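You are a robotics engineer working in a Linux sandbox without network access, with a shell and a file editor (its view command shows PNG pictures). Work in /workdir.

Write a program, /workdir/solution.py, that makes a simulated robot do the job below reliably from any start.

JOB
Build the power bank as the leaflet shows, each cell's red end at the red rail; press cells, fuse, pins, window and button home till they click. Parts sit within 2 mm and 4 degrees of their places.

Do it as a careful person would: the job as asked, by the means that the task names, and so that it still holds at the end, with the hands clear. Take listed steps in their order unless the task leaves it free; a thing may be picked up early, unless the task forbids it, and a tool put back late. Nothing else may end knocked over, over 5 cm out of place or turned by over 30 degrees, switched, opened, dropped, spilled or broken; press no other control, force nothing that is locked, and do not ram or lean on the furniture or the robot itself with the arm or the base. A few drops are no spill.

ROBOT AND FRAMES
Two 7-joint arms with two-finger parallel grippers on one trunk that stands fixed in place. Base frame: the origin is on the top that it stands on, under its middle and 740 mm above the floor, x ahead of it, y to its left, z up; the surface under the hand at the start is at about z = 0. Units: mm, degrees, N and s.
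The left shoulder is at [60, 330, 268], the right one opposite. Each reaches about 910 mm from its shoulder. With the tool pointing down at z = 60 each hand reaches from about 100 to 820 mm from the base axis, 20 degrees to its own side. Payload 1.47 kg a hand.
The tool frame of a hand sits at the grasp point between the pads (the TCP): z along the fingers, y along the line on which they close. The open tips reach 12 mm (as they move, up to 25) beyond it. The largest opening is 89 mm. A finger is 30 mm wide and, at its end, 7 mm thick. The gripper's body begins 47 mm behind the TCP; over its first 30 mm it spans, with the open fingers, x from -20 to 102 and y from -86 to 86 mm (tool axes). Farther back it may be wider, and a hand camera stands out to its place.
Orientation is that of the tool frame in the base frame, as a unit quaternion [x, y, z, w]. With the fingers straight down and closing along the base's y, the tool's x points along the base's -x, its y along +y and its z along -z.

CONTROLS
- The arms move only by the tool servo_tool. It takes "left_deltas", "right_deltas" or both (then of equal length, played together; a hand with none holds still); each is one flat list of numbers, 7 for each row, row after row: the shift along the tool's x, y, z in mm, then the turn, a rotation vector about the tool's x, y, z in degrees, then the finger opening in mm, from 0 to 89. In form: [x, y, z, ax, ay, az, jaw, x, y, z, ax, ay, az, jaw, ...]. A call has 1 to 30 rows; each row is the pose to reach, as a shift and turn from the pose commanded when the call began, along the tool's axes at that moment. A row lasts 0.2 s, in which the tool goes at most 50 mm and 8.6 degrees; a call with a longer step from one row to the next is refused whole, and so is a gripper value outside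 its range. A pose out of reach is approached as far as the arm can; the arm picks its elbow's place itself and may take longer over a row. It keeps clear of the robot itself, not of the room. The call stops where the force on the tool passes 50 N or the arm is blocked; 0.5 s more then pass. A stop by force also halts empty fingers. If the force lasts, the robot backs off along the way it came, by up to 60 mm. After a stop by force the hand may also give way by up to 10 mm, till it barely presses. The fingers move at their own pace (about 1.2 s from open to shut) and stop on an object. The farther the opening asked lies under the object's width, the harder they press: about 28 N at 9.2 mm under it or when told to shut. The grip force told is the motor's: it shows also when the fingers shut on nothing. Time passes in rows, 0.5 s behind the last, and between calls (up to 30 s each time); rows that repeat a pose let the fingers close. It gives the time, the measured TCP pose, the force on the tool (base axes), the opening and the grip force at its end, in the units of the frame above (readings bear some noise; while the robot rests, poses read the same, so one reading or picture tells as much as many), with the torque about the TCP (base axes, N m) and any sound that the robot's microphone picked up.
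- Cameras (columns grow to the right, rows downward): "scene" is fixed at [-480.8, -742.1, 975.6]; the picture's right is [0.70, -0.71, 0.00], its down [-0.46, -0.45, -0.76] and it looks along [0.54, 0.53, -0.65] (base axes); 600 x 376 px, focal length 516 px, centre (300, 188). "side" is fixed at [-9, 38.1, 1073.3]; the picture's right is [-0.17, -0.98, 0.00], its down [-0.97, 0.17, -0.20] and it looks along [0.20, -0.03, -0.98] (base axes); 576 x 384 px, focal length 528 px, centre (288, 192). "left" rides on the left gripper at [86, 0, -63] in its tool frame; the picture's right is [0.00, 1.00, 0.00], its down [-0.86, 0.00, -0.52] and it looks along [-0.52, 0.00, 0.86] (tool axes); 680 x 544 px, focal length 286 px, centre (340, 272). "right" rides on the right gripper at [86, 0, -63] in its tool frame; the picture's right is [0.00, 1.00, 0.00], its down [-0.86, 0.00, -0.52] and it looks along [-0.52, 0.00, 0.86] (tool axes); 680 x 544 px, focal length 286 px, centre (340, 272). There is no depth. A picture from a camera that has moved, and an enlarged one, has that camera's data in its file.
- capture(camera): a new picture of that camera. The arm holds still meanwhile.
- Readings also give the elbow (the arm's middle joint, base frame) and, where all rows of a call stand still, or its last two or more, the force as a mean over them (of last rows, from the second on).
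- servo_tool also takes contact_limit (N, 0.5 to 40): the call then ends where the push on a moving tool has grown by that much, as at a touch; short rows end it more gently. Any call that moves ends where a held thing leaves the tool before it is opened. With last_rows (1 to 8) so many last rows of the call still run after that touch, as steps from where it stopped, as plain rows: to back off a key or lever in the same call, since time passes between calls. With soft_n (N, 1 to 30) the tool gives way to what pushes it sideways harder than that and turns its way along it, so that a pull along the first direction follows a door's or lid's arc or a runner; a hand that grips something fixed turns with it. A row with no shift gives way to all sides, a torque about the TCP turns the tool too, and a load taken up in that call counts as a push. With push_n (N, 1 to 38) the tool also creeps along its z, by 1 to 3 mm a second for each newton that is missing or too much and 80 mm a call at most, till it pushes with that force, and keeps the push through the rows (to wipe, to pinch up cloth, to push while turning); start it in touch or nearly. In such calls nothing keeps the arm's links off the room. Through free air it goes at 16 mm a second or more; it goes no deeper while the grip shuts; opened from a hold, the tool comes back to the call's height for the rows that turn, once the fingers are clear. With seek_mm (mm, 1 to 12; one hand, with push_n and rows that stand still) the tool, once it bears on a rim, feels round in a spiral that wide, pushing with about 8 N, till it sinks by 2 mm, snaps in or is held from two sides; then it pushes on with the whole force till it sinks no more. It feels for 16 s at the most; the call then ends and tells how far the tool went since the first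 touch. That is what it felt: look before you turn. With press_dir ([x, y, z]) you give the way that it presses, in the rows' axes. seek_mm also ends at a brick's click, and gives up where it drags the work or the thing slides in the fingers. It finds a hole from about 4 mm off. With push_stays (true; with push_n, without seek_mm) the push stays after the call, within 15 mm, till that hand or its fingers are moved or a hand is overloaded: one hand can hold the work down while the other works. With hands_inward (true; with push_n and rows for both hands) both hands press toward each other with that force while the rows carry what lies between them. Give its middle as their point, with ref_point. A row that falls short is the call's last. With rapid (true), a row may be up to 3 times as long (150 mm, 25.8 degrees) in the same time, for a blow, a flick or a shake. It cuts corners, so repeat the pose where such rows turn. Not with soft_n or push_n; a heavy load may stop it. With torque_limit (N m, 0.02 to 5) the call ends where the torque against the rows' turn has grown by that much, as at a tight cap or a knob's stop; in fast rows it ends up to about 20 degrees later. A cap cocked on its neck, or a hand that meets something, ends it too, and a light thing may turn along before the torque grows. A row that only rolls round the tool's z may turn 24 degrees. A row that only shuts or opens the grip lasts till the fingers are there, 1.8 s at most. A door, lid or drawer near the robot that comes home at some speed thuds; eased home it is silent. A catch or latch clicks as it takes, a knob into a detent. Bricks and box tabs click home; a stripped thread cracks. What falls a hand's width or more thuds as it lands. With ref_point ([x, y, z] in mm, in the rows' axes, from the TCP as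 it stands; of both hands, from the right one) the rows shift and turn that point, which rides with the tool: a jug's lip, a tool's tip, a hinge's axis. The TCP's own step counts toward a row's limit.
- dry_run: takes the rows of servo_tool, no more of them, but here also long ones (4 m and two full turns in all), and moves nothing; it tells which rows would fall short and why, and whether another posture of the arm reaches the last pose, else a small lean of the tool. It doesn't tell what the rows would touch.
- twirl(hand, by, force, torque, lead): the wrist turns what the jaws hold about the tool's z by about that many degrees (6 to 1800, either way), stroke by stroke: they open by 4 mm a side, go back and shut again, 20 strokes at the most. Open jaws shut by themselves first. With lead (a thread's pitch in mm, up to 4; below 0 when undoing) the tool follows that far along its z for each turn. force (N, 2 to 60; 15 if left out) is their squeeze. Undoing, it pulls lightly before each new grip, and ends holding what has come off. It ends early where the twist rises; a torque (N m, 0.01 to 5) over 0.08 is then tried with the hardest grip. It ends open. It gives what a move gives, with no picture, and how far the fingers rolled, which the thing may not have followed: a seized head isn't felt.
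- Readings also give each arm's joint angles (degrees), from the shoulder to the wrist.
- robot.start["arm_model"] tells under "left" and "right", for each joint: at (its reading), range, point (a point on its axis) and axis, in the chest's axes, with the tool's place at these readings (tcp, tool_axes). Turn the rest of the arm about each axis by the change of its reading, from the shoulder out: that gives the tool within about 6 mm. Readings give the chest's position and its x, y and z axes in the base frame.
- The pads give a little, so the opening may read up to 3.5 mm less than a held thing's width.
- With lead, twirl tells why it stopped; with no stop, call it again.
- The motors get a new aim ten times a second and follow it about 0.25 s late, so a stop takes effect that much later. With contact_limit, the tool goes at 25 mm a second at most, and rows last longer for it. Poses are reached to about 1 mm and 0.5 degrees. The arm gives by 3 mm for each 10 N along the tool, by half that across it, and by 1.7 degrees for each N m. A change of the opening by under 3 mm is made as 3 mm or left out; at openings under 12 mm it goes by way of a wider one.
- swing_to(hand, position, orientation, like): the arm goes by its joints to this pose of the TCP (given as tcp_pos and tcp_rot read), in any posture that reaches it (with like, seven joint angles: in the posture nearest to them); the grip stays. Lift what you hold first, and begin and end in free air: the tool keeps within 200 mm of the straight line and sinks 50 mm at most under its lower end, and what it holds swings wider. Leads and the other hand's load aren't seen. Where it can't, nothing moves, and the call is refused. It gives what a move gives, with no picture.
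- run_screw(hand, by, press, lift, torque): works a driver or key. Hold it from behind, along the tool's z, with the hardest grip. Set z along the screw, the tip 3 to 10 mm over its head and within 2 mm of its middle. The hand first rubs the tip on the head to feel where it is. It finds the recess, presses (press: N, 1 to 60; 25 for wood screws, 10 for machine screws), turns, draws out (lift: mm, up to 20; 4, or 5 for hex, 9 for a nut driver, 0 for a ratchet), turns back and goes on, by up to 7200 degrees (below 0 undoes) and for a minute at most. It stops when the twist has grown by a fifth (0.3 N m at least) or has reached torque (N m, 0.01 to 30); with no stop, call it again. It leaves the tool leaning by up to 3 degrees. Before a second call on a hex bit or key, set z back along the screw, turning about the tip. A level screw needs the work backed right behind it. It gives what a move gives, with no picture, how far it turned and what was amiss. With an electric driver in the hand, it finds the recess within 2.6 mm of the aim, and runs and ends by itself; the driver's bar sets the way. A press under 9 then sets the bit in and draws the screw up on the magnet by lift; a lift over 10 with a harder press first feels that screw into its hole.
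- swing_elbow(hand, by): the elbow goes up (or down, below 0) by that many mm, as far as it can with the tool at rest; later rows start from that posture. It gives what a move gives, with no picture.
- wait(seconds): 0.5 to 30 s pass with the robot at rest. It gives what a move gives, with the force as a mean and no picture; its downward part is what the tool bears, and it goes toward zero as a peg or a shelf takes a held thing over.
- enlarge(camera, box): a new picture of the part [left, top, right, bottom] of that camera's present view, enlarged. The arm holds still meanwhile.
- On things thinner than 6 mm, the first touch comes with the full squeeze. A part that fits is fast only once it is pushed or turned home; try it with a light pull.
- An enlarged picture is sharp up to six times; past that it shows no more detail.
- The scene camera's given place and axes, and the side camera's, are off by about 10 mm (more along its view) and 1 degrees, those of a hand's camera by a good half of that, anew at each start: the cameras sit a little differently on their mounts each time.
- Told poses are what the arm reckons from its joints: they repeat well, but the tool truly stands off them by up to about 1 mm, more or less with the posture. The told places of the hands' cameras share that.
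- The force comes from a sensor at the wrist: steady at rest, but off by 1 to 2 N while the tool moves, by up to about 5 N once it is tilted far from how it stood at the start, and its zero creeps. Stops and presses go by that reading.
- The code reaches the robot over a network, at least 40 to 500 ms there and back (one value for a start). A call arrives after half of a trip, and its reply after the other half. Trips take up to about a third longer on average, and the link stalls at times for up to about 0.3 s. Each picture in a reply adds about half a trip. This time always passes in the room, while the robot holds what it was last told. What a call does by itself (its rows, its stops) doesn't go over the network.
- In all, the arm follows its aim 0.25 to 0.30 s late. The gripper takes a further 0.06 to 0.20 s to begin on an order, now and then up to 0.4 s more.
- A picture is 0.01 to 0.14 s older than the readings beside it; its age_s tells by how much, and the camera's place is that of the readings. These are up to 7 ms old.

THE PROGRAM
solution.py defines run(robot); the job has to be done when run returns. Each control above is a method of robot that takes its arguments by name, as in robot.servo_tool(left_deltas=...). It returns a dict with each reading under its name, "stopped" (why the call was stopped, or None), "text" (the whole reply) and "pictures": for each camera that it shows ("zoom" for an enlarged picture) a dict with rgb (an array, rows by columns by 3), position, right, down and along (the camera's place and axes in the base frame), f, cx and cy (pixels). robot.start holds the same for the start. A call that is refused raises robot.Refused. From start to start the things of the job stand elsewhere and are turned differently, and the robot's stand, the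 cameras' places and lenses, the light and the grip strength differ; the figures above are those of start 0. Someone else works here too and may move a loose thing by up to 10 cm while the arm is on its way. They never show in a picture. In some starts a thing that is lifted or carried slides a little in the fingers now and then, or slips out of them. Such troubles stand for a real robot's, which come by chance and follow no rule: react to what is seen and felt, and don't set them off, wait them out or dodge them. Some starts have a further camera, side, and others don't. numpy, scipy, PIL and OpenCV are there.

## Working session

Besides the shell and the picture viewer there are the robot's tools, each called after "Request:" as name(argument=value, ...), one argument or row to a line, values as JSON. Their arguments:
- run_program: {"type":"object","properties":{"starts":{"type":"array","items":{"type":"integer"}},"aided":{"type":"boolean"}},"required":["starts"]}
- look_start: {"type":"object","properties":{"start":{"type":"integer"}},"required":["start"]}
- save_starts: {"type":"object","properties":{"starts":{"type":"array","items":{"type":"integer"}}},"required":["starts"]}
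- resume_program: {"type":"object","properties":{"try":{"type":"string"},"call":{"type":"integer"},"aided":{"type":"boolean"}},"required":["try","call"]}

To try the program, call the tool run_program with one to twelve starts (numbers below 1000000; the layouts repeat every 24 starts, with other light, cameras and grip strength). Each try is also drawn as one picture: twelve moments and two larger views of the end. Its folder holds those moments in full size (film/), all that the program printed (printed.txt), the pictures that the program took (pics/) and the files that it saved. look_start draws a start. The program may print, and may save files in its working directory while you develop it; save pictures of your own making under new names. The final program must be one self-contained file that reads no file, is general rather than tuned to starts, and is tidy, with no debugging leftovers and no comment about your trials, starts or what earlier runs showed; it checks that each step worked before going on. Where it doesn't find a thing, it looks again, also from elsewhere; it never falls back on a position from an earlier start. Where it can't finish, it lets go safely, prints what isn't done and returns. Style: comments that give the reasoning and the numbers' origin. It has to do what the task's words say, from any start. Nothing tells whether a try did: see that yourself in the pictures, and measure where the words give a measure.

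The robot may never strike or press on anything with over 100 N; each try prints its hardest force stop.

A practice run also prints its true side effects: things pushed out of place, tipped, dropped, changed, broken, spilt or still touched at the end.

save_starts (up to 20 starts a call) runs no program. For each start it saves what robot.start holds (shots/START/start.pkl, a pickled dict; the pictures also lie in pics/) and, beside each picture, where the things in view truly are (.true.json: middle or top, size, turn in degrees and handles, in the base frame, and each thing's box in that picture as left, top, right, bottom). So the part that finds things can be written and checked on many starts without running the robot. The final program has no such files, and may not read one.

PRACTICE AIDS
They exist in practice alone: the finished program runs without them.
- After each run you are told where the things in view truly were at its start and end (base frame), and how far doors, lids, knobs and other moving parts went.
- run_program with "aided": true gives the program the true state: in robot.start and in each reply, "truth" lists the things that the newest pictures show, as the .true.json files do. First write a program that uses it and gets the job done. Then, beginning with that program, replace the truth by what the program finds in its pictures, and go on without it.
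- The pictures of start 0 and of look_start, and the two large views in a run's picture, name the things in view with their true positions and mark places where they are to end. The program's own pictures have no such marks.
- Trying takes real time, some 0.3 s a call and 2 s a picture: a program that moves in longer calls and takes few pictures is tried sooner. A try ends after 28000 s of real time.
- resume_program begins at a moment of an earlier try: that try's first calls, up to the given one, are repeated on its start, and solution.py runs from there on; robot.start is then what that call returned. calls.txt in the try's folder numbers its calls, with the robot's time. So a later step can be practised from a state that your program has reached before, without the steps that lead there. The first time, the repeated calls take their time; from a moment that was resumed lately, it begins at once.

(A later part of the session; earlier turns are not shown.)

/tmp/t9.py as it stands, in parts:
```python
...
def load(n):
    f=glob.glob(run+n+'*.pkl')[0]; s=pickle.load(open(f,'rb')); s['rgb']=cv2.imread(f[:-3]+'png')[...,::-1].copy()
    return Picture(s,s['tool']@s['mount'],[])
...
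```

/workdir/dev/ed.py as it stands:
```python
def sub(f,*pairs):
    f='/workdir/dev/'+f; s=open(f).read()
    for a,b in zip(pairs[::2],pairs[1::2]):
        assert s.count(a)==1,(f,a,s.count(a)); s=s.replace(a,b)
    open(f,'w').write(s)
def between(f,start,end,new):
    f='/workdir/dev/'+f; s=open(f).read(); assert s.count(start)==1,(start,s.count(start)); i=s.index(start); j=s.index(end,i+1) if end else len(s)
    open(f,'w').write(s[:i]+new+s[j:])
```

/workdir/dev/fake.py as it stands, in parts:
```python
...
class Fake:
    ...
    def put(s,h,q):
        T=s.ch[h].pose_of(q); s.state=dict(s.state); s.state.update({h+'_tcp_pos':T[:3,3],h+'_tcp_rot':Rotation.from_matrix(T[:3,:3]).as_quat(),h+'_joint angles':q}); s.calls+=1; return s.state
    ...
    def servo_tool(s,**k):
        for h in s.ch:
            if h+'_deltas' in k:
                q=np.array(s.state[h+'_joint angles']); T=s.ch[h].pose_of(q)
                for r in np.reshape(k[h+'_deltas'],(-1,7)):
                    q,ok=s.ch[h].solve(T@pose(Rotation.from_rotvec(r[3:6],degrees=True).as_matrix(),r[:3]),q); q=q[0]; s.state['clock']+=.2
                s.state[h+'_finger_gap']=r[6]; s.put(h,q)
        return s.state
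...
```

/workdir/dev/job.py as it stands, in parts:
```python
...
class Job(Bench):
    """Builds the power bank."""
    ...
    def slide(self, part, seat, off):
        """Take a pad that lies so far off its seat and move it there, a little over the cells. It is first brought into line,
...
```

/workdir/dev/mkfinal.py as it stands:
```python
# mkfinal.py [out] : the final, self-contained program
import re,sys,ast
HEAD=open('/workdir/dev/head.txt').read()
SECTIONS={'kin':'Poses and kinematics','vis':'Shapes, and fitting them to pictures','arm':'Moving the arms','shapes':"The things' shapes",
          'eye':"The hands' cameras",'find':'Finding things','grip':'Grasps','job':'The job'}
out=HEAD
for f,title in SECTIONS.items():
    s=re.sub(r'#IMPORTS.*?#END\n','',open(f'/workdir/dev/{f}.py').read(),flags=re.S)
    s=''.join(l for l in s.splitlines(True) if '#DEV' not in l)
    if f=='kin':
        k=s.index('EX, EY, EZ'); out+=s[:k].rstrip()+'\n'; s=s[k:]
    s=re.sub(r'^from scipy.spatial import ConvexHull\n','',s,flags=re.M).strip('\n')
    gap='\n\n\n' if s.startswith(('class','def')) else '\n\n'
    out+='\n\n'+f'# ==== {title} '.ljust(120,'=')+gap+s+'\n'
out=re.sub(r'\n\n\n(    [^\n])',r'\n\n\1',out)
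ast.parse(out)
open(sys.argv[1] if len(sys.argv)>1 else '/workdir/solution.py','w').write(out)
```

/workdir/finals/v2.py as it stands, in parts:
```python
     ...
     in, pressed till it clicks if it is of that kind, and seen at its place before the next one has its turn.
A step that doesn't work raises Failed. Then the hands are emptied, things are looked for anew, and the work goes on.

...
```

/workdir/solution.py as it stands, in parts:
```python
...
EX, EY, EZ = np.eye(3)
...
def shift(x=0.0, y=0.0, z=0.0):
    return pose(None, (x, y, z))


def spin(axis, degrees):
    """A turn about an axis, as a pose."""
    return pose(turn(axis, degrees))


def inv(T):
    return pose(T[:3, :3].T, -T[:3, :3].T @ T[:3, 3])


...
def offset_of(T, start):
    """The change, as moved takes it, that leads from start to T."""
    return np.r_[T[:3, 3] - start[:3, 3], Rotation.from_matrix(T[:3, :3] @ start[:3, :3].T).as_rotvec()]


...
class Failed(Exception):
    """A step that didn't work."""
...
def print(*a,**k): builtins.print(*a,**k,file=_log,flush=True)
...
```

```bash
cd /workdir/dev; export OMP_NUM_THREADS=1 OPENBLAS_NUM_THREADS=1 PYTHONPATH=$PYTHONPATH:.; cat > ts2.py <<'E'
# ts2.py : slide, offline with the fake robot
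from fake import *
import job, pickle
from job import *
np.set_printoptions(precision=2,suppress=True,linewidth=200)
ck=pickle.load(open('/workdir/runs/052_start146/ck11.pkl','rb'))
f=Fake(0); B=Job(f)
for name,s in ck['seats']: B.seat(next(t for t in B.things if t.name==name),s)
rest=list(B.things)
for name,T in ck['things']: t=next(t for t in rest if t.name==name); rest.remove(t); t.put(T)
B.leaflet,B.leaflet_score=ck['leaflet']
B.hover=lambda *a: None
job.holds=lambda *a: True
for part,seat in [(p,s) for p,s in B.seats.items() if p.name=='pad']:
    B.seat(part,None)
    part.put(B.case.T@shift(2.3,-0.7,1)@seat@spin(EZ,0.4))
    B.slide(part,seat,offset_of(inv(B.case.T)@part.T,seat))
    print('END',offset_of(inv(B.case.T)@part.T,seat)*(1,1,1,57,57,57))
    B.seat(part,seat)
E
python3 ts2.py 2>&1 | cut -c1-160 | tail -42; cd /workdir
python3 - <<'E'
import sys; sys.path.insert(0,'/workdir/dev')
from ed import *
sub('head.txt',"A step that doesn't work raises Failed.","  5. Before the lid goes on, what it will hide is looked at once more, and the pads are slid to their places.\nA step that doesn't work raises Failed.")
E
python3 dev/mkfinal.py && python3 dev/lint.py solution.py
```

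```text
Traceback (most recent call last):
  File "/workdir/dev/ts2.py", line 17, in <module>
    B.slide(part,seat,offset_of(inv(B.case.T)@part.T,seat))
    ~~~~~~~^^^^^^^^^^^^^^^^^^^^^^^^^^^^^^^^^^^^^^^^^^^^^^^^
  File "/workdir/dev/job.py", line 666, in slide
    self.take(part, self.shiftings(part, self.case.T @ shift(z=off[2] + lift) @ seat))
    ~~~~~~~~~^^^^^^^^^^^^^^^^^^^^^^^^^^^^^^^^^^^^^^^^^^^^^^^^^^^^^^^^^^^^^^^^^^^^^^^^^
  File "/workdir/dev/job.py", line 207, in take
    TAG[0] = 'pick_' + part.name  #DEV
    ^^^
NameError: name 'TAG' is not defined
lines 2737 long []
unused ['_']
undefined set()
no doc ['unit', 'pose', 'shift', 'inv', 'distance', 'angle_between', 'pose_of', 'eye', 'inside', 'T', 'q', 'gap', 'enlarged', 'T', 'place', 'rim', 'direct', 'judged', 'tool']
self attrs never set set()
```

```bash
cd /workdir/dev; export OMP_NUM_THREADS=1 OPENBLAS_NUM_THREADS=1 PYTHONPATH=$PYTHONPATH:.:..; sed -i 's/^import job, pickle/import solution as job, pickle/; s/^from job import \*/from solution import */' ts2.py; python3 ts2.py 2>&1 | cut -c1-160 | tail -22; rm -rf /workdir/__pycache__; grep -n -A48 "def pad_offset" /workdir/solution.py
```

```text
Traceback (most recent call last):
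  File "/workdir/dev/ts2.py", line 17, in <module>
    B.slide(part,seat,offset_of(inv(B.case.T)@part.T,seat))
    ~~~~~~~^^^^^^^^^^^^^^^^^^^^^^^^^^^^^^^^^^^^^^^^^^^^^^^^
  File "/workdir/solution.py", line 2559, in slide
    hand.line(shift(*lined - part.place) @ part.T @ spin(EZ, -np.degrees(off[5])) @ inv(part.local))
    ~~~~~~~~~^^^^^^^^^^^^^^^^^^^^^^^^^^^^^^^^^^^^^^^^^^^^^^^^^^^^^^^^^^^^^^^^^^^^^^^^^^^^^^^^^^^^^^^
  File "/workdir/solution.py", line 871, in line
    return self.servo(self.steps(self.aim, T, step), jaw, **options)
           ~~~~~~~~~~^^^^^^^^^^^^^^^^^^^^^^^^^^^^^^^^^^^^^^^^^^^^^^^
  File "/workdir/solution.py", line 859, in servo
    reply = self.rig.call('servo_tool', **self.rows(poses), **options)
  File "/workdir/solution.py", line 1031, in call
    raise Slipped(f'the {hand.name} hand has lost its part')
solution.Slipped: the right hand has lost its part
2530:    def pad_offset(self, part, seat):
2531-        """How far a pad lies off its seat, in the case's axes. From abreast of its middle both ends show alike, so that an
2532-        error in height can't pass for one in place."""
2533-        middle, along = apply(self.case.T, seat[:3, 3]), self.case.T[:3, 0]
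2534-        yaws = np.degrees(np.arctan2(along[1], along[0])) + np.arange(0, 360, 15)
2535-        for hand in sorted(self.rig.arms, key=lambda hand: hand.parked):
2536-            views = [hand.facing(middle, 190 + tilt, yaw, tilt, 0.1) for yaw in yaws for tilt in (0, 12, 25, 40)]
2537-            with contextlib.suppress(NoWay):
2538-                hand.go_to_any([T for T in views if abs(((T @ hand.mount)[:3, 3] - middle) @ along) < 15])
2539-                break
2540-        else:
2541-            raise NoWay('no camera gets abreast of the pad')
2542-        pic = hand.picture(around(apply(self.case.T, self.case.points), 8))
2543-        self.sight_case(pic)
2544-        prior, known = stiffness((3, 0.5, 0.5), (1, 0.3, 0.5), self.case.T), self.known(part)
2545-        starts = [self.case.T @ shift(x, 0, 0.6) @ seat for x in (-4, -2, 0, 2, 4)]        # the cells stand a little proud
2546-        merit, T = max((part.judge(T, [pic], prior, known, (1.5, 1, 0.6, 0.5)) for T in starts), key=lambda f: f[0])
2547-        if merit < GOOD:
2548-            raise Failed('the pad is not at its place')
2549-        part.put(T)
2550-        return offset_of(inv(self.case.T) @ T, seat)
2551-
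2552-    def slide(self, part, seat, off):
2553-        """Take a pad that lies so far off its seat and move it there, a little over the cells. It is first brought into line,
2554-        as an end that has left its posts would butt against them. The arm tells where it is better than it gets there, so
2555-        what it has missed is made up."""
2556-        lift, (along, across) = FITTINGS[part.name].drop, self.case.T[:3, :2].T
2557-        self.take(part, self.shiftings(part, self.case.T @ shift(z=off[2] + lift) @ seat))
2558-        hand, lined = part.hand, part.place - off[1] * across + lift * EZ
2559-        hand.line(shift(*lined - part.place) @ part.T @ spin(EZ, -np.degrees(off[5])) @ inv(part.local))
2560-        for goal in (lined, lined - off[0] * along):
2561-            for _ in range(4):
2562-                if np.linalg.norm((goal - part.place)[:2]) > 0.3:
2563-                    hand.line(shift(*0.8 * (goal - part.place)) @ hand.aim)
2564-        self.let_go(part)
2565-
2566-    def centre(self, part, seat):
2567-        """Slide a pad lengthwise to its seat: the posts guide only its sides, and in the fingers a slight tilt of it looks
2568-        like a shift of 2 mm. The measure is good to about 0.3 mm, so even the last limit keeps within the job's 2."""
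2569-        for limit in (0.8, 0.8, 1.2, 1.5):
2570-            off = self.pad_offset(part, seat)
2571-            if abs(off[0]) < limit:
2572-                return
2573-            with contextlib.suppress(NoWay):
2574-                self.slide(part, seat, off)
2575-        raise Failed('the pad does not come to its place')
2576-
2577-    def audit(self):
2578-        """Before the lid hides them: see that the parts that only lie in the case are still at their places, and centre the pads."""
```

```bash
cd /workdir/dev; export OMP_NUM_THREADS=1 OPENBLAS_NUM_THREADS=1 PYTHONPATH=$PYTHONPATH:.:.. PYTHONDONTWRITEBYTECODE=1; sed -i "s/_finger_gap'\]=r\[6\]/_finger_gap']=max(r[6],10.8)/" fake.py; python3 ts2.py 2>&1 | cut -c1-160 | tail -12; cp /workdir/solution.py /workdir/finals/v3.py
```

```text
END [ 0.1  -0.03  2.5  -0.02  0.    0.04]
END [ 0.1  -0.02  2.5  -0.   -0.    0.  ]
```

Request:
run_program(
  starts=[147,148,149,150,151,152],
)

```text
start 147: the program ran to its end; ended at 2128 s after 1380 calls; force stops 0; side effects: none; picture: runs/053_start147/film.png
truly, at the start (base frame, mm): power bank case middle [192.0, -67.0, 13.0], turned -105.0 degrees; socket board middle [238.0, 256.0, 12.0], turned 39.0 degrees; torch module middle [178.0, 352.0, 8.0], turned 17.0 degrees; cell pad middle [228.0, -312.0, 14.0], turned -90.0 degrees; cell pad middle [183.0, -312.0, 14.0], turned -90.0 degrees; power bank lid middle [310.0, -312.0, 18.0], turned -90.0 degrees; flat fuse middle [291.0, -34.0, 3.0], turned -92.0 degrees; round cell middle [387.0, 363.0, 9.0], turned -37.0 degrees; round cell middle [275.0, 398.0, 9.0], turned 4.0 degrees; round cell middle [313.0, 203.0, 14.0], turned -90.0 degrees; round cell middle [313.0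, 167.0, 14.0], turned -90.0 degrees; round cell middle [313.0, 131.0, 14.0], turned 90.0 degrees; round cell middle [313.0, 95.0, 14.0], turned -90.0 degrees; corner pin middle [227.0, 318.0, 7.0], turned 89.0 degrees; corner pin middle [359.0, 245.0, 11.0], turned 173.0 degrees; corner pin middle [150.0, 297.0, 11.0], turned -52.0 degrees
truly, at the end (base frame, mm): power bank case middle [190.0, -61.0, 13.0], turned -105.0 degrees; socket board middle [155.0, -122.0, 11.0], turned -105.0 degrees; torch module middle [196.0, -133.0, 11.0], turned -106.0 degrees; cell pad middle [214.0, -50.0, 25.0], turned 75.0 degrees; cell pad middle [176.0, -40.0, 25.0], turned -105.0 degrees; power bank lid middle [190.0, -61.0, 26.0], turned -106.0 degrees; flat fuse middle [180.0, -129.0, 14.0], turned 75.0 degrees; round cell middle [203.0, -13.0, 12.0], turned -105.0 degrees; round cell middle [209.0, 8.0, 13.0], turned -106.0 degrees; round cell middle [197.0, -34.0, 13.0], turned -106.0 degrees; round cell middle [192.0, -56.0, 13.0], turned -106.0 degrees; round cell middle [180.0, -99.0, 12.0], turned -105.0 degrees; round cell middle [186.0, -77.0, 13.0], turned -105.0 degrees; corner pin middle [192.0, -162.0, 15.0], turned -118.0 degrees; corner pin middle [189.0, 39.0, 16.0], turned -94.0 degrees; corner pin middle [243.0, 24.0, 16.0], turned -114.0 degrees
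Fitted: board; 17 to go.
Looking again, as the right hand missed the torch.
Looking again, as no hand can get at the torch.
Fitted: torch; 16 to go.
Fitted: fuse; 15 to go.
Fitted: cell; 14 to go.
Fitted: cell; 13 to go.
Fitted: cell; 12 to go.
Fitted: cell; 11 to go.
Fitted: cell; 10 to go.
Fitted: cell; 9 to go.
Fitted: pad; 8 to go.
Fitted: pad; 7 to go.
Fitted: lid; 6 to go.
Fitted: pin; 5 to go.
Fitted: pin; 4 to go.
Fitted: pin; 3 to go.
Looking again, as no hand can get at the pin.
Looking again, as the pin is not where it was.
Fitted: pin; 2 to go.
Fitted: window; 1 to go.
Fitted: button; 0 to go.

start 148: the program ran to its end; ended at 1205 s after 568 calls; force stops 0; side effects: none; picture: runs/053_start148/film.png
truly, at the start (base frame, mm): power bank case middle [200.0, -73.0, 13.0], turned -91.0 degrees; socket board middle [385.0, 387.0, 8.0], turned -53.0 degrees; torch module middle [238.0, 210.0, 12.0], turned -90.0 degrees; cell pad middle [228.0, -312.0, 14.0], turned -90.0 degrees; cell pad middle [183.0, -312.0, 14.0], turned -90.0 degrees; power bank lid middle [310.0, -312.0, 18.0], turned -90.0 degrees; flat fuse middle [197.0, 162.0, 7.0], turned -39.0 degrees; round cell middle [252.0, 407.0, 9.0], turned 126.0 degrees; round cell middle [313.0, 239.0, 14.0], turned 90.0 degrees; round cell middle [313.0, 203.0, 14.0], turned -90.0 degrees; round cell middle [313.0, 167.0, 14.0], turned -90.0 degrees; round cell middle [313.0, 131.0, 14.0], turned 90.0 degrees; round cell middle [313.0, 95.0, 14.0], turned -90.0 degrees; corner pin middle [137.0, 194.0, 9.0], turned 155.0 degrees; corner pin middle [195.0, 293.0, 11.0], turned -106.0 degrees; corner pin middle [336.0, 344.0, 7.0], turned 158.0 degrees
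truly, at the end (base frame, mm): power bank case middle [200.0, -72.0, 13.0], turned -91.0 degrees; socket board middle [181.0, -140.0, 11.0], turned -91.0 degrees; torch module middle [223.0, -140.0, 11.0], turned -91.0 degrees; cell pad middle [228.0, -312.0, 14.0], turned -90.0 degrees; cell pad middle [183.0, -312.0, 14.0], turned -90.0 degrees; power bank lid middle [310.0, -312.0, 18.0], turned -90.0 degrees; flat fuse middle [356.0, 40.0, 9.0], turned 22.0 degrees; round cell middle [252.0, 407.0, 9.0], turned 126.0 degrees; round cell middle [313.0, 239.0, 14.0], turned 90.0 degrees; round cell middle [313.0, 203.0, 14.0], turned -90.0 degrees; round cell middle [313.0, 167.0, 14.0], turned -90.0 degrees; round cell middle [313.0, 131.0, 14.0], turned 90.0 degrees; round cell middle [313.0, 95.0, 14.0], turned -90.0 degrees; corner pin middle [137.0, 194.0, 9.0], turned 155.0 degrees; corner pin middle [195.0, 293.0, 11.0], turned -106.0 degrees; corner pin middle [336.0, 344.0, 7.0], turned 158.0 degrees
Fitted: board; 17 to go.
Fitted: torch; 16 to go.
Looking again, as the left hand has lost its part.
Looking again, as the left hand has lost its part.
Looking again, as no hand can get at the fuse.
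Looking again, as no hand can get at the fuse.
Looking again, as no hand can get at the fuse.
Looking again, as no hand can get at the fuse.
Looking again, as no hand can get at the fuse.
Looking again, as no hand can get at the fuse.
Looking again, as no hand can get at the fuse.
Looking again, as the fuse is not under the hand.
Looking again, as no hand can get at the fuse.
Looking again, as no hand can get at the fuse.
Not finished, as no hand can get at the fuse. Not fitted: fuse, cell, cell, cell, cell, cell, cell, pad, pad, lid, pin, pin, pin, pin, window, button.

start 149: the program ran to its end; ended at 1670 s after 1083 calls; force stops 0; side effects: none; picture: runs/053_start149/film.png
truly, at the start (base frame, mm): power bank case middle [191.0, -70.0, 13.0], turned -90.0 degrees; socket board middle [375.0, 376.0, 8.0], turned 36.0 degrees; torch module middle [243.0, 208.0, 12.0], turned -90.0 degrees; cell pad middle [228.0, -312.0, 14.0], turned -90.0 degrees; cell pad middle [183.0, -312.0, 14.0], turned -90.0 degrees; power bank lid middle [310.0, -312.0, 18.0], turned -90.0 degrees; flat fuse middle [243.0, 148.0, 15.0], turned -90.0 degrees; round cell middle [194.0, 423.0, 9.0], turned 151.0 degrees; round cell middle [357.0, 266.0, 13.0], turned -11.0 degrees; round cell middle [318.0, 201.0, 14.0], turned -90.0 degrees; round cell middle [318.0, 165.0, 14.0], turned -90.0 degrees; round cell middle [318.0, 129.0, 14.0], turned 90.0 degrees; round cell middle [318.0, 93.0, 14.0], turned -90.0 degrees; corner pin middle [332.0, 327.0, 7.0], turned -29.0 degrees; corner pin middle [202.0, 359.0, 7.0], turned -8.0 degrees; corner pin middle [287.0, 257.0, 11.0], turned -120.0 degrees
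truly, at the end (base frame, mm): power bank case middle [217.0, -78.0, 13.0], turned -91.0 degrees; socket board middle [199.0, -145.0, 11.0], turned -91.0 degrees; torch module middle [241.0, -146.0, 11.0], turned -91.0 degrees; cell pad middle [198.0, -61.0, 25.0], turned 89.0 degrees; cell pad middle [237.0, -62.0, 25.0], turned -91.0 degrees; power bank lid middle [217.0, -78.0, 26.0], turned -91.0 degrees; flat fuse middle [224.0, -146.0, 14.0], turned -91.0 degrees; round cell middle [219.0, -6.0, 12.0], turned -91.0 degrees; round cell middle [218.0, -28.0, 13.0], turned -91.0 degrees; round cell middle [218.0, -50.0, 13.0], turned -91.0 degrees; round cell middle [217.0, -72.0, 12.0], turned -91.0 degrees; round cell middle [217.0, -95.0, 13.0], turned -91.0 degrees; round cell middle [217.0, -117.0, 13.0], turned -91.0 degrees; corner pin middle [188.0, -174.0, 16.0], turned 95.0 degrees; corner pin middle [191.0, 19.0, 16.0], turned -82.0 degrees; corner pin middle [244.0, -175.0, 16.0], turned -88.0 degrees
Fitted: board; 17 to go.
Fitted: torch; 16 to go.
Fitted: fuse; 15 to go.
Fitted: cell; 14 to go.
Fitted: cell; 13 to go.
Fitted: cell; 12 to go.
Fitted: cell; 11 to go.
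Fitted: cell; 10 to go.
Fitted: cell; 9 to go.
Fitted: pad; 8 to go.
Fitted: pad; 7 to go.
Fitted: lid; 6 to go.
Fitted: pin; 5 to go.
Fitted: pin; 4 to go.
Looking again, as the right hand missed the pin.
Fitted: pin; 3 to go.
Fitted: pin; 2 to go.
Fitted: window; 1 to go.
Fitted: button; 0 to go.

start 150: the program ran to its end; ended at 2137 s after 1434 calls; force stops 0; side effects: none; picture: runs/053_start150/film.png
truly, at the start (base frame, mm): power bank case middle [179.0, -65.0, 13.0], turned 91.0 degrees; socket board middle [234.0, 407.0, 8.0], turned -142.0 degrees; torch module middle [384.0, 318.0, 9.0], turned -103.0 degrees; cell pad middle [228.0, -312.0, 14.0], turned -90.0 degrees; cell pad middle [183.0, -312.0, 14.0], turned -90.0 degrees; power bank lid middle [310.0, -312.0, 18.0], turned -90.0 degrees; flat fuse middle [266.0, 157.0, 7.0], turned -73.0 degrees; round cell middle [313.0, 275.0, 14.0], turned -90.0 degrees; round cell middle [308.0, 381.0, 9.0], turned -38.0 degrees; round cell middle [313.0, 203.0, 14.0], turned -90.0 degrees; round cell middle [313.0, 167.0, 14.0], turned -90.0 degrees; round cell middle [401.0, 144.0, 9.0], turned -171.0 degrees; round cell middle [313.0, 95.0, 14.0], turned -90.0 degrees; corner pin middle [142.0, 379.0, 7.0], turned 118.0 degrees; corner pin middle [203.0, 204.0, 11.0], turned 20.0 degrees; corner pin middle [160.0, 229.0, 11.0], turned -42.0 degrees
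truly, at the end (base frame, mm): power bank case middle [253.0, -73.0, 13.0], turned 92.0 degrees; socket board middle [268.0, -4.0, 11.0], turned 92.0 degrees; torch module middle [227.0, -5.0, 11.0], turned 91.0 degrees; cell pad middle [274.0, -88.0, 24.0], turned -88.0 degrees; cell pad middle [233.0, -89.0, 24.0], turned -88.0 degrees; power bank lid middle [253.0, -72.0, 26.0], turned 92.0 degrees; flat fuse middle [243.0, -5.0, 14.0], turned 91.0 degrees; round cell middle [252.0, -34.0, 13.0], turned 92.0 degrees; round cell middle [255.0, -145.0, 12.0], turned 92.0 degrees; round cell middle [253.0, -78.0, 12.0], turned 91.0 degrees; round cell middle [254.0, -100.0, 13.0], turned 91.0 degrees; round cell middle [255.0, -122.0, 12.0], turned -88.0 degrees; round cell middle [253.0, -56.0, 12.0], turned 92.0 degrees; corner pin middle [284.0, -168.0, 15.0], turned -121.0 degrees; corner pin middle [228.0, -170.0, 16.0], turned -77.0 degrees; corner pin middle [223.0, 23.0, 16.0], turned -90.0 degrees
Looking again, as the fingers met something at the case.
Fitted: board; 17 to go.
Fitted: torch; 16 to go.
Fitted: fuse; 15 to go.
Fitted: cell; 14 to go.
Fitted: cell; 13 to go.
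Fitted: cell; 12 to go.
Fitted: cell; 11 to go.
Looking again, as the left hand has lost its part.
Fitted: cell; 10 to go.
Fitted: cell; 9 to go.
Fitted: pad; 8 to go.
Fitted: pad; 7 to go.
Fitted: lid; 6 to go.
Fitted: pin; 5 to go.
Fitted: pin; 4 to go.
Looking again, as the pin met something over the case.
Fitted: pin; 3 to go.
Looking again, as the left hand has lost its part.
Looking again, as the left hand has lost its part.
Fitted: pin; 2 to go.
Fitted: window; 1 to go.
Fitted: button; 0 to go.

start 151: the program ran to its end; ended at 1718 s after 1153 calls; force stops 0; side effects: none; picture: runs/053_start151/film.png
truly, at the start (base frame, mm): power bank case middle [174.0, -76.0, 13.0], turned -91.0 degrees; socket board middle [185.0, 380.0, 8.0], turned -158.0 degrees; torch module middle [254.0, 371.0, 8.0], turned -162.0 degrees; cell pad middle [228.0, -312.0, 14.0], turned -90.0 degrees; cell pad middle [183.0, -312.0, 14.0], turned -90.0 degrees; power bank lid middle [310.0, -312.0, 18.0], turned -90.0 degrees; flat fuse middle [273.0, -1.0, 3.0], turned 44.0 degrees; round cell middle [269.0, 295.0, 13.0], turned -94.0 degrees; round cell middle [313.0, 239.0, 14.0], turned 90.0 degrees; round cell middle [313.0, 203.0, 14.0], turned -90.0 degrees; round cell middle [313.0, 167.0, 14.0], turned -90.0 degrees; round cell middle [313.0, 131.0, 14.0], turned 90.0 degrees; round cell middle [313.0, 95.0, 14.0], turned -90.0 degrees; corner pin middle [211.0, 257.0, 11.0], turned 143.0 degrees; corner pin middle [303.0, 357.0, 7.0], turned 114.0 degrees; corner pin middle [253.0, 246.0, 11.0], turned 76.0 degrees
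truly, at the end (base frame, mm): power bank case middle [210.0, -61.0, 13.0], turned -91.0 degrees; socket board middle [191.0, -129.0, 11.0], turned -91.0 degrees; torch module middle [233.0, -129.0, 11.0], turned -91.0 degrees; cell pad middle [190.0, -43.0, 25.0], turned -92.0 degrees; cell pad middle [230.0, -45.0, 25.0], turned -92.0 degrees; power bank lid middle [210.0, -61.0, 26.0], turned -91.0 degrees; flat fuse middle [216.0, -129.0, 14.0], turned -91.0 degrees; round cell middle [211.0, -11.0, 13.0], turned -91.0 degrees; round cell middle [209.0, -100.0, 13.0], turned -91.0 degrees; round cell middle [209.0, -78.0, 12.0], turned -91.0 degrees; round cell middle [211.0, 11.0, 13.0], turned -91.0 degrees; round cell middle [210.0, -34.0, 12.0], turned -92.0 degrees; round cell middle [210.0, -56.0, 12.0], turned -91.0 degrees; corner pin middle [235.0, -158.0, 16.0], turned 96.0 degrees; corner pin middle [240.0, 35.0, 17.0], turned 87.0 degrees; corner pin middle [179.0, -157.0, 16.0], turned -79.0 degrees
Looking again, as the fingers met something at the board.
Looking again, as the fingers met something at the board.
Fitted: board; 17 to go.
Fitted: torch; 16 to go.
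Fitted: fuse; 15 to go.
Fitted: cell; 14 to go.
Fitted: cell; 13 to go.
Fitted: cell; 12 to go.
Fitted: cell; 11 to go.
Fitted: cell; 10 to go.
Fitted: cell; 9 to go.
Fitted: pad; 8 to go.
Fitted: pad; 7 to go.
Fitted: lid; 6 to go.
Fitted: pin; 5 to go.
Fitted: pin; 4 to go.
Fitted: pin; 3 to go.
Fitted: pin; 2 to go.
Fitted: window; 1 to go.
Fitted: button; 0 to go.

start 152: the program ran to its end; ended at 2177 s after 1199 calls; force stops 0; side effects: none; picture: runs/053_start152/film.png
truly, at the start (base frame, mm): power bank case middle [173.0, -72.0, 13.0], turned 111.0 degrees; socket board middle [243.0, 191.0, 12.0], turned 110.0 degrees; torch module middle [154.0, 349.0, 8.0], turned -47.0 degrees; cell pad middle [228.0, -312.0, 14.0], turned -90.0 degrees; cell pad middle [183.0, -312.0, 14.0], turned -90.0 degrees; power bank lid middle [310.0, -312.0, 18.0], turned -90.0 degrees; flat fuse middle [213.0, 104.0, 7.0], turned -34.0 degrees; round cell middle [280.0, 368.0, 9.0], turned 166.0 degrees; round cell middle [299.0, 257.0, 14.0], turned 90.0 degrees; round cell middle [313.0, 203.0, 14.0], turned -90.0 degrees; round cell middle [313.0, 167.0, 14.0], turned -90.0 degrees; round cell middle [313.0, 131.0, 14.0], turned 90.0 degrees; round cell middle [313.0, 95.0, 14.0], turned -90.0 degrees; corner pin middle [251.0, 296.0, 11.0], turned -147.0 degrees; corner pin middle [390.0, 266.0, 7.0], turned 70.0 degrees; corner pin middle [367.0, 188.0, 11.0], turned -122.0 degrees
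truly, at the end (base frame, mm): power bank case middle [227.0, -70.0, 13.0], turned 99.0 degrees; socket board middle [232.0, -1.0, 11.0], turned 99.0 degrees; torch module middle [191.0, -7.0, 11.0], turned 99.0 degrees; cell pad middle [209.0, -89.0, 24.0], turned 99.0 degrees; cell pad middle [249.0, -84.0, 25.0], turned -81.0 degrees; power bank lid middle [226.0, -70.0, 26.0], turned 99.0 degrees; flat fuse middle [208.0, -5.0, 14.0], turned 99.0 degrees; round cell middle [238.0, -141.0, 13.0], turned 99.0 degrees; round cell middle [231.0, -97.0, 13.0], turned 99.0 degrees; round cell middle [234.0, -119.0, 12.0], turned 100.0 degrees; round cell middle [227.0, -75.0, 13.0], turned 99.0 degrees; round cell middle [224.0, -54.0, 13.0], turned 99.0 degrees; round cell middle [220.0, -32.0, 13.0], turned 99.0 degrees; corner pin middle [269.0, -161.0, 15.0], turned 111.0 degrees; corner pin middle [239.0, 30.0, 16.0], turned -71.0 degrees; corner pin middle [214.0, -170.0, 16.0], turned -89.0 degrees
Fitted: board; 17 to go.
Fitted: torch; 16 to go.
Looking again, as the fuse is not where it was.
Fitted: fuse; 15 to go.
Fitted: cell; 14 to go.
Looking again, as the cell has slid in the fingers.
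Fitted: cell; 13 to go.
Fitted: cell; 12 to go.
Fitted: cell; 11 to go.
Fitted: cell; 10 to go.
Fitted: cell; 9 to go.
Fitted: pad; 8 to go.
Fitted: pad; 7 to go.
Fitted: lid; 6 to go.
Fitted: pin; 5 to go.
Fitted: pin; 4 to go.
Fitted: pin; 3 to go.
Fitted: pin; 2 to go.
Fitted: window; 1 to go.
Fitted: button; 0 to go.
```

```bash
cd /workdir; ls runs/053_start148 runs/053_start148/pics | head -20; ls runs/053_start148/pics | grep -c png; cat dev/zm.py; cut -c1-150 runs/053_start148/calls.txt | sed -n '150,300p' | awk '{print $1,$2,$3,$4,$5,$6}' | paste - - - - | cut -c1-200
```

```text
runs/053_start148:
calls.txt
film
film.png
pics
printed.txt
solution.py

runs/053_start148/pics:
000_left.json
000_left.png
000_right.json
000_right.png
000_scene.json
000_scene.png
000_side.json
000_side.png
009_right.json
009_right.png
010_zoom.json
251
# zm.py folder call,call,call [cols] : montage of a final try's pictures, by call number
import sys,glob,cv2,numpy as np
d=f'/workdir/runs/{sys.argv[1]}'
calls=[int(l.split()[0]) for l in open(d+'/calls.txt') if 'enlarge' in l]
pics=sorted(glob.glob(d+'/pics/*_zoom.png'),key=lambda f:int(f.split('/')[-1].split('_')[0]))
assert len(calls)==len(pics),(len(calls),len(pics))
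m=dict(zip(calls,pics)); ns=[int(n) for n in sys.argv[2].split(',')]
cols=int(sys.argv[3]) if len(sys.argv)>3 else 4
w=1500//cols; h=w*4//5; W=np.zeros((-(-len(ns)//cols)*h,cols*w,3),np.uint8)
for k,n in enumerate(ns):
    im=cv2.resize(cv2.imread(m[n]),(w,h),interpolation=cv2.INTER_AREA); im=np.clip(255*(im/255.)**0.75,0,255).astype(np.uint8)
    cv2.putText(im,str(n),(3,16),0,.55,(0,255,255),2); W[k//cols*h:k//cols*h+h,k%cols*w:k%cols*w+w]=im
cv2.imwrite('/tmp/a.png',W)
150 298.7 s servo_tool  	151 301.5 s servo_tool  	152 303.2 s servo_tool  	153 307.9 s servo_tool  
154 309.1 s servo_tool  	155 310.5 s servo_tool  	156 313.2 s swing_to  	157 314.8 s swing_to  
158 318.1 s servo_tool  	159 318.4 s enlarge  	160 321.3 s servo_tool  	161 321.6 s enlarge  
162 326.7 s swing_to  	163 329.0 s servo_tool  	164 335.2 s servo_tool  	165 336.7 s servo_tool  
166 337.0 s enlarge  	167 338.1 s servo_tool  	168 341.0 s servo_tool  	169 342.6 s servo_tool  
170 344.0 s servo_tool  	171 345.4 s servo_tool  	172 346.9 s servo_tool  	173 348.9 s servo_tool  
174 354.9 s servo_tool  	175 355.2 s enlarge  	176 360.1 s servo_tool  	177 361.1 s servo_tool  
178 361.4 s enlarge  	179 362.9 s servo_tool  	180 363.1 s enlarge  	181 364.6 s servo_tool  
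182 366.4 s servo_tool  	183 367.8 s servo_tool  	184 369.2 s servo_tool  	185 370.7 s servo_tool  
186 373.6 s swing_to  	187 375.8 s swing_to  	188 378.0 s swing_to  	189 380.7 s swing_to  
190 382.1 s servo_tool  	191 384.2 s servo_tool  	192 386.1 s servo_tool  	193 386.4 s enlarge  
194 390.1 s servo_tool  	195 390.3 s enlarge  	196 396.1 s servo_tool  	197 396.4 s enlarge  
198 400.0 s servo_tool  	199 400.2 s enlarge  	200 405.4 s servo_tool  	201 407.9 s servo_tool  
202 409.1 s servo_tool  	203 409.4 s enlarge  	204 411.1 s servo_tool  	205 413.4 s servo_tool  
206 415.0 s servo_tool  	207 416.5 s servo_tool  	208 417.9 s servo_tool  	209 419.3 s servo_tool  
210 420.5 s servo_tool  	211 422.7 s swing_to  	212 424.1 s servo_tool  	213 426.2 s servo_tool  
214 428.9 s servo_tool  	215 429.2 s enlarge  	216 432.0 s servo_tool  	217 432.3 s enlarge  
218 437.2 s servo_tool  	219 437.6 s enlarge  	220 440.7 s servo_tool  	221 441.0 s enlarge  
222 464.5 s servo_tool  	223 466.0 s swing_to  	224 468.5 s swing_to  	225 470.5 s servo_tool  
226 473.9 s servo_tool  	227 474.1 s enlarge  	228 474.5 s enlarge  	229 475.0 s enlarge  
230 475.4 s enlarge  	231 478.6 s swing_to  	232 483.1 s swing_to  	233 483.4 s enlarge  
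234 483.8 s enlarge  	235 484.2 s enlarge  	236 484.7 s enlarge  	237 487.3 s servo_tool  
238 487.6 s enlarge  	239 488.0 s enlarge  	240 488.4 s enlarge  	241 488.8 s enlarge  
242 495.4 s swing_to  	243 495.7 s enlarge  	244 496.1 s enlarge  	245 496.6 s enlarge  
246 497.0 s enlarge  	247 498.5 s dry_run  	248 502.9 s servo_tool  	249 503.2 s enlarge  
250 506.2 s servo_tool  	251 506.5 s enlarge  	252 533.2 s servo_tool  	253 535.0 s swing_to  
254 536.3 s swing_to  	255 543.8 s swing_to  	256 544.9 s servo_tool  	257 545.1 s enlarge  
258 545.5 s enlarge  	259 545.9 s enlarge  	260 546.4 s enlarge  	261 548.3 s swing_to  
262 551.1 s swing_to  	263 554.9 s swing_to  	264 556.6 s swing_to  	265 557.7 s servo_tool  
266 558.0 s enlarge  	267 558.4 s enlarge  	268 558.8 s enlarge  	269 559.2 s enlarge  
270 560.5 s servo_tool  	271 564.5 s swing_to  	272 567.9 s swing_to  	273 569.0 s servo_tool  
274 569.3 s enlarge  	275 569.7 s enlarge  	276 570.1 s enlarge  	277 570.5 s enlarge  
278 573.5 s swing_to  	279 575.1 s servo_tool  	280 575.4 s enlarge  	281 575.8 s enlarge  
282 576.2 s enlarge  	283 576.7 s enlarge  	284 582.1 s servo_tool  	285 582.3 s enlarge  
286 585.2 s servo_tool  	287 585.4 s enlarge  	288 615.0 s servo_tool  	289 620.6 s swing_to  
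290 622.5 s swing_to  	291 624.0 s swing_to  	292 626.8 s servo_tool  	293 627.1 s enlarge  
294 627.5 s enlarge  	295 627.9 s enlarge  	296 628.3 s enlarge  	297 630.9 s swing_to  
298 635.1 s servo_tool  	299 635.5 s enlarge  	300 635.9 s enlarge  	
```

View /workdir/runs/053_start148/film.png

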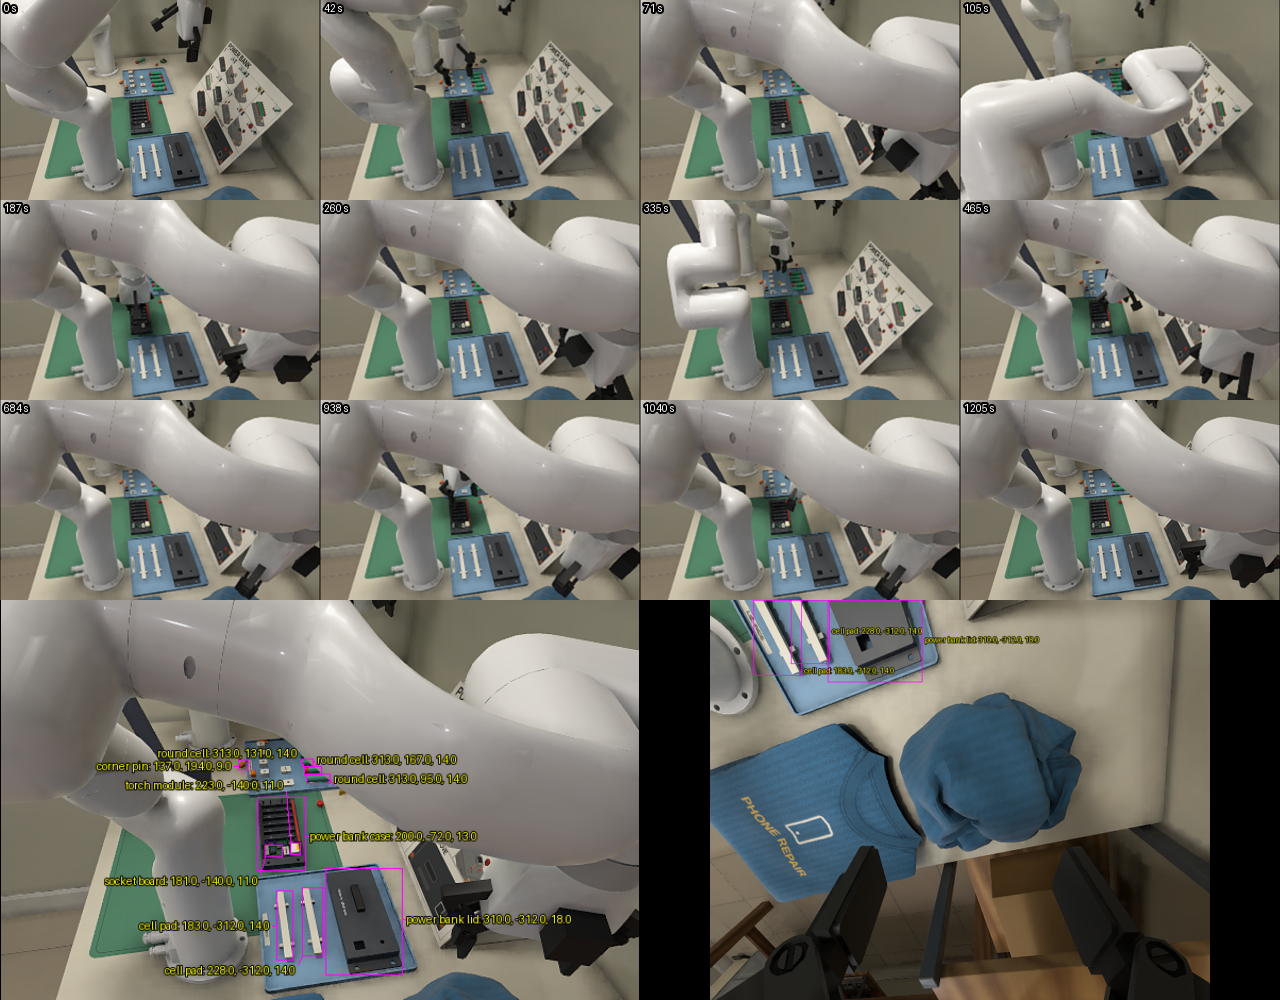

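```bash
cd /workdir; python3 dev/zm.py 053_start148 195,199,203,215,217,219,221,249,251,285,287 4; grep -n -A40 "def settle" dev/find.py | cut -c1-170; grep -n -A32 "def inspect" dev/find.py | cut -c1-170;  grep -n -A32 "def hunt" dev/find.py | cut -c1-170
```

```text
334:    def settle(self, part, starts, pics):
335-        """The part's best pose in these close pictures, from these rough ones, as (merit, pose). Pictures tell the height
336-        and the tilt far less well than the rest, so a pose in which it rests flat on a known level has a head start."""
337-        known, found = self.known(part), [self.loosely(part, T, pics) for T in starts]
338-        free = max(found, key=lambda f: f[0])[1]
339-        on_tray = self.level_at(apply(free, part.middle)) > 0
340-        for level in [level for level in part.levels if (level > 0) == on_tray]:
341-            poses = [part.levelled(T, level) for T in (free, starts[0])]
342-            for T in (*poses, match(part.solids, poses, pics, lattice(5, 1), 1.2, known)[0][1]):
343-                merit, T = part.judge(T, pics, stiffness((5, 5, 0.15), (0.05, 0.05, 5)), known)
344-                found.append((merit + 0.05, T))
345-        print('settle', part.name, len(pics), [round(f[0], 2) for f in found])  #DEV
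346-        return max(found, key=lambda f: f[0])
347-
348-    def refit(self, part, pics, place, reach):
349-        """Set right the other things that these close pictures of a place show."""
350-        for thing in self.things:
351-            if thing is self.case and self.covered():
352-                continue
353-            if thing is not part and thing.local is not None and np.linalg.norm(thing.place - place) < reach + thing.radius:
354-                prior = stiffness((2, 2, 0.5), (0.05, 0.05, 0.5) if thing.big else 5)
355-                T, share = fit(thing.solids, thing.T, pics, prior, screens=self.known(thing))
356-                if share > 0.3:
357-                    thing.put(T)
358-
359-    def inspect(self, part):
360-        """Look at a part closely, and set it and its neighbours right."""
361-        TAG[0] = 'look_' + part.name  #DEV
362-        place, reach = part.place, max(part.radius + 10, 42)
363-        pics = self.close_ups(place, reach)
364-        anew = None if part.radius > 50 else part.locate(pics, part.middle, place, self.known(part), 9)[1]
365-        merit, T = self.settle(part, [T for T in (part.T, anew) if T is not None], pics)
366-        if merit < GOOD + 0.1 and part is not self.case:
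367-            merit, T = max((merit, T), self.fallen(part, pics, place, 25), key=lambda f: f[0])
368-        print('inspect', part.name, round(merit, 2), place, apply(T, part.middle), 'up', T[2, :3])  #DEV
369-        if merit < (SURE if self.doubted(part, part.T) else GOOD):
370-            self.doubts.append((part.name, place))
371-            part.lose()
372-            raise Failed(f'the {part.name} is not where it was')
373-        part.put(T)
374-        self.refit(part, pics, place, reach)
359:    def inspect(self, part):
360-        """Look at a part closely, and set it and its neighbours right."""
361-        TAG[0] = 'look_' + part.name  #DEV
362-        place, reach = part.place, max(part.radius + 10, 42)
363-        pics = self.close_ups(place, reach)
364-        anew = None if part.radius > 50 else part.locate(pics, part.middle, place, self.known(part), 9)[1]
365-        merit, T = self.settle(part, [T for T in (part.T, anew) if T is not None], pics)
366-        if merit < GOOD + 0.1 and part is not self.case:
367-            merit, T = max((merit, T), self.fallen(part, pics, place, 25), key=lambda f: f[0])
368-        print('inspect', part.name, round(merit, 2), place, apply(T, part.middle), 'up', T[2, :3])  #DEV
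369-        if merit < (SURE if self.doubted(part, part.T) else GOOD):
370-            self.doubts.append((part.name, place))
371-            part.lose()
372-            raise Failed(f'the {part.name} is not where it was')
373-        part.put(T)
374-        self.refit(part, pics, place, reach)
375-
376-    def hunt(self, part, place, reach=70):
377-        """Look closely for a lost part round this place, as far as it may have bounced; whether it is there."""
378-        TAG[0] = 'hunt_' + part.name  #DEV
379-        place = np.r_[place[:2], 15]
380-        pics = self.close_ups(place, reach + 0.7 * part.radius)
381-        self.refit(part, pics, place, reach)
382-        merit, T = self.fallen(part, pics, place, reach)
383-        if T is not None and merit - 0.12 * self.doubted(part, T) > SURE + 0.1:
384-            part.put(T)
385-        return part.local is not None
376:    def hunt(self, part, place, reach=70):
377-        """Look closely for a lost part round this place, as far as it may have bounced; whether it is there."""
378-        TAG[0] = 'hunt_' + part.name  #DEV
379-        place = np.r_[place[:2], 15]
380-        pics = self.close_ups(place, reach + 0.7 * part.radius)
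381-        self.refit(part, pics, place, reach)
382-        merit, T = self.fallen(part, pics, place, reach)
383-        if T is not None and merit - 0.12 * self.doubted(part, T) > SURE + 0.1:
384-            part.put(T)
385-        return part.local is not None
```

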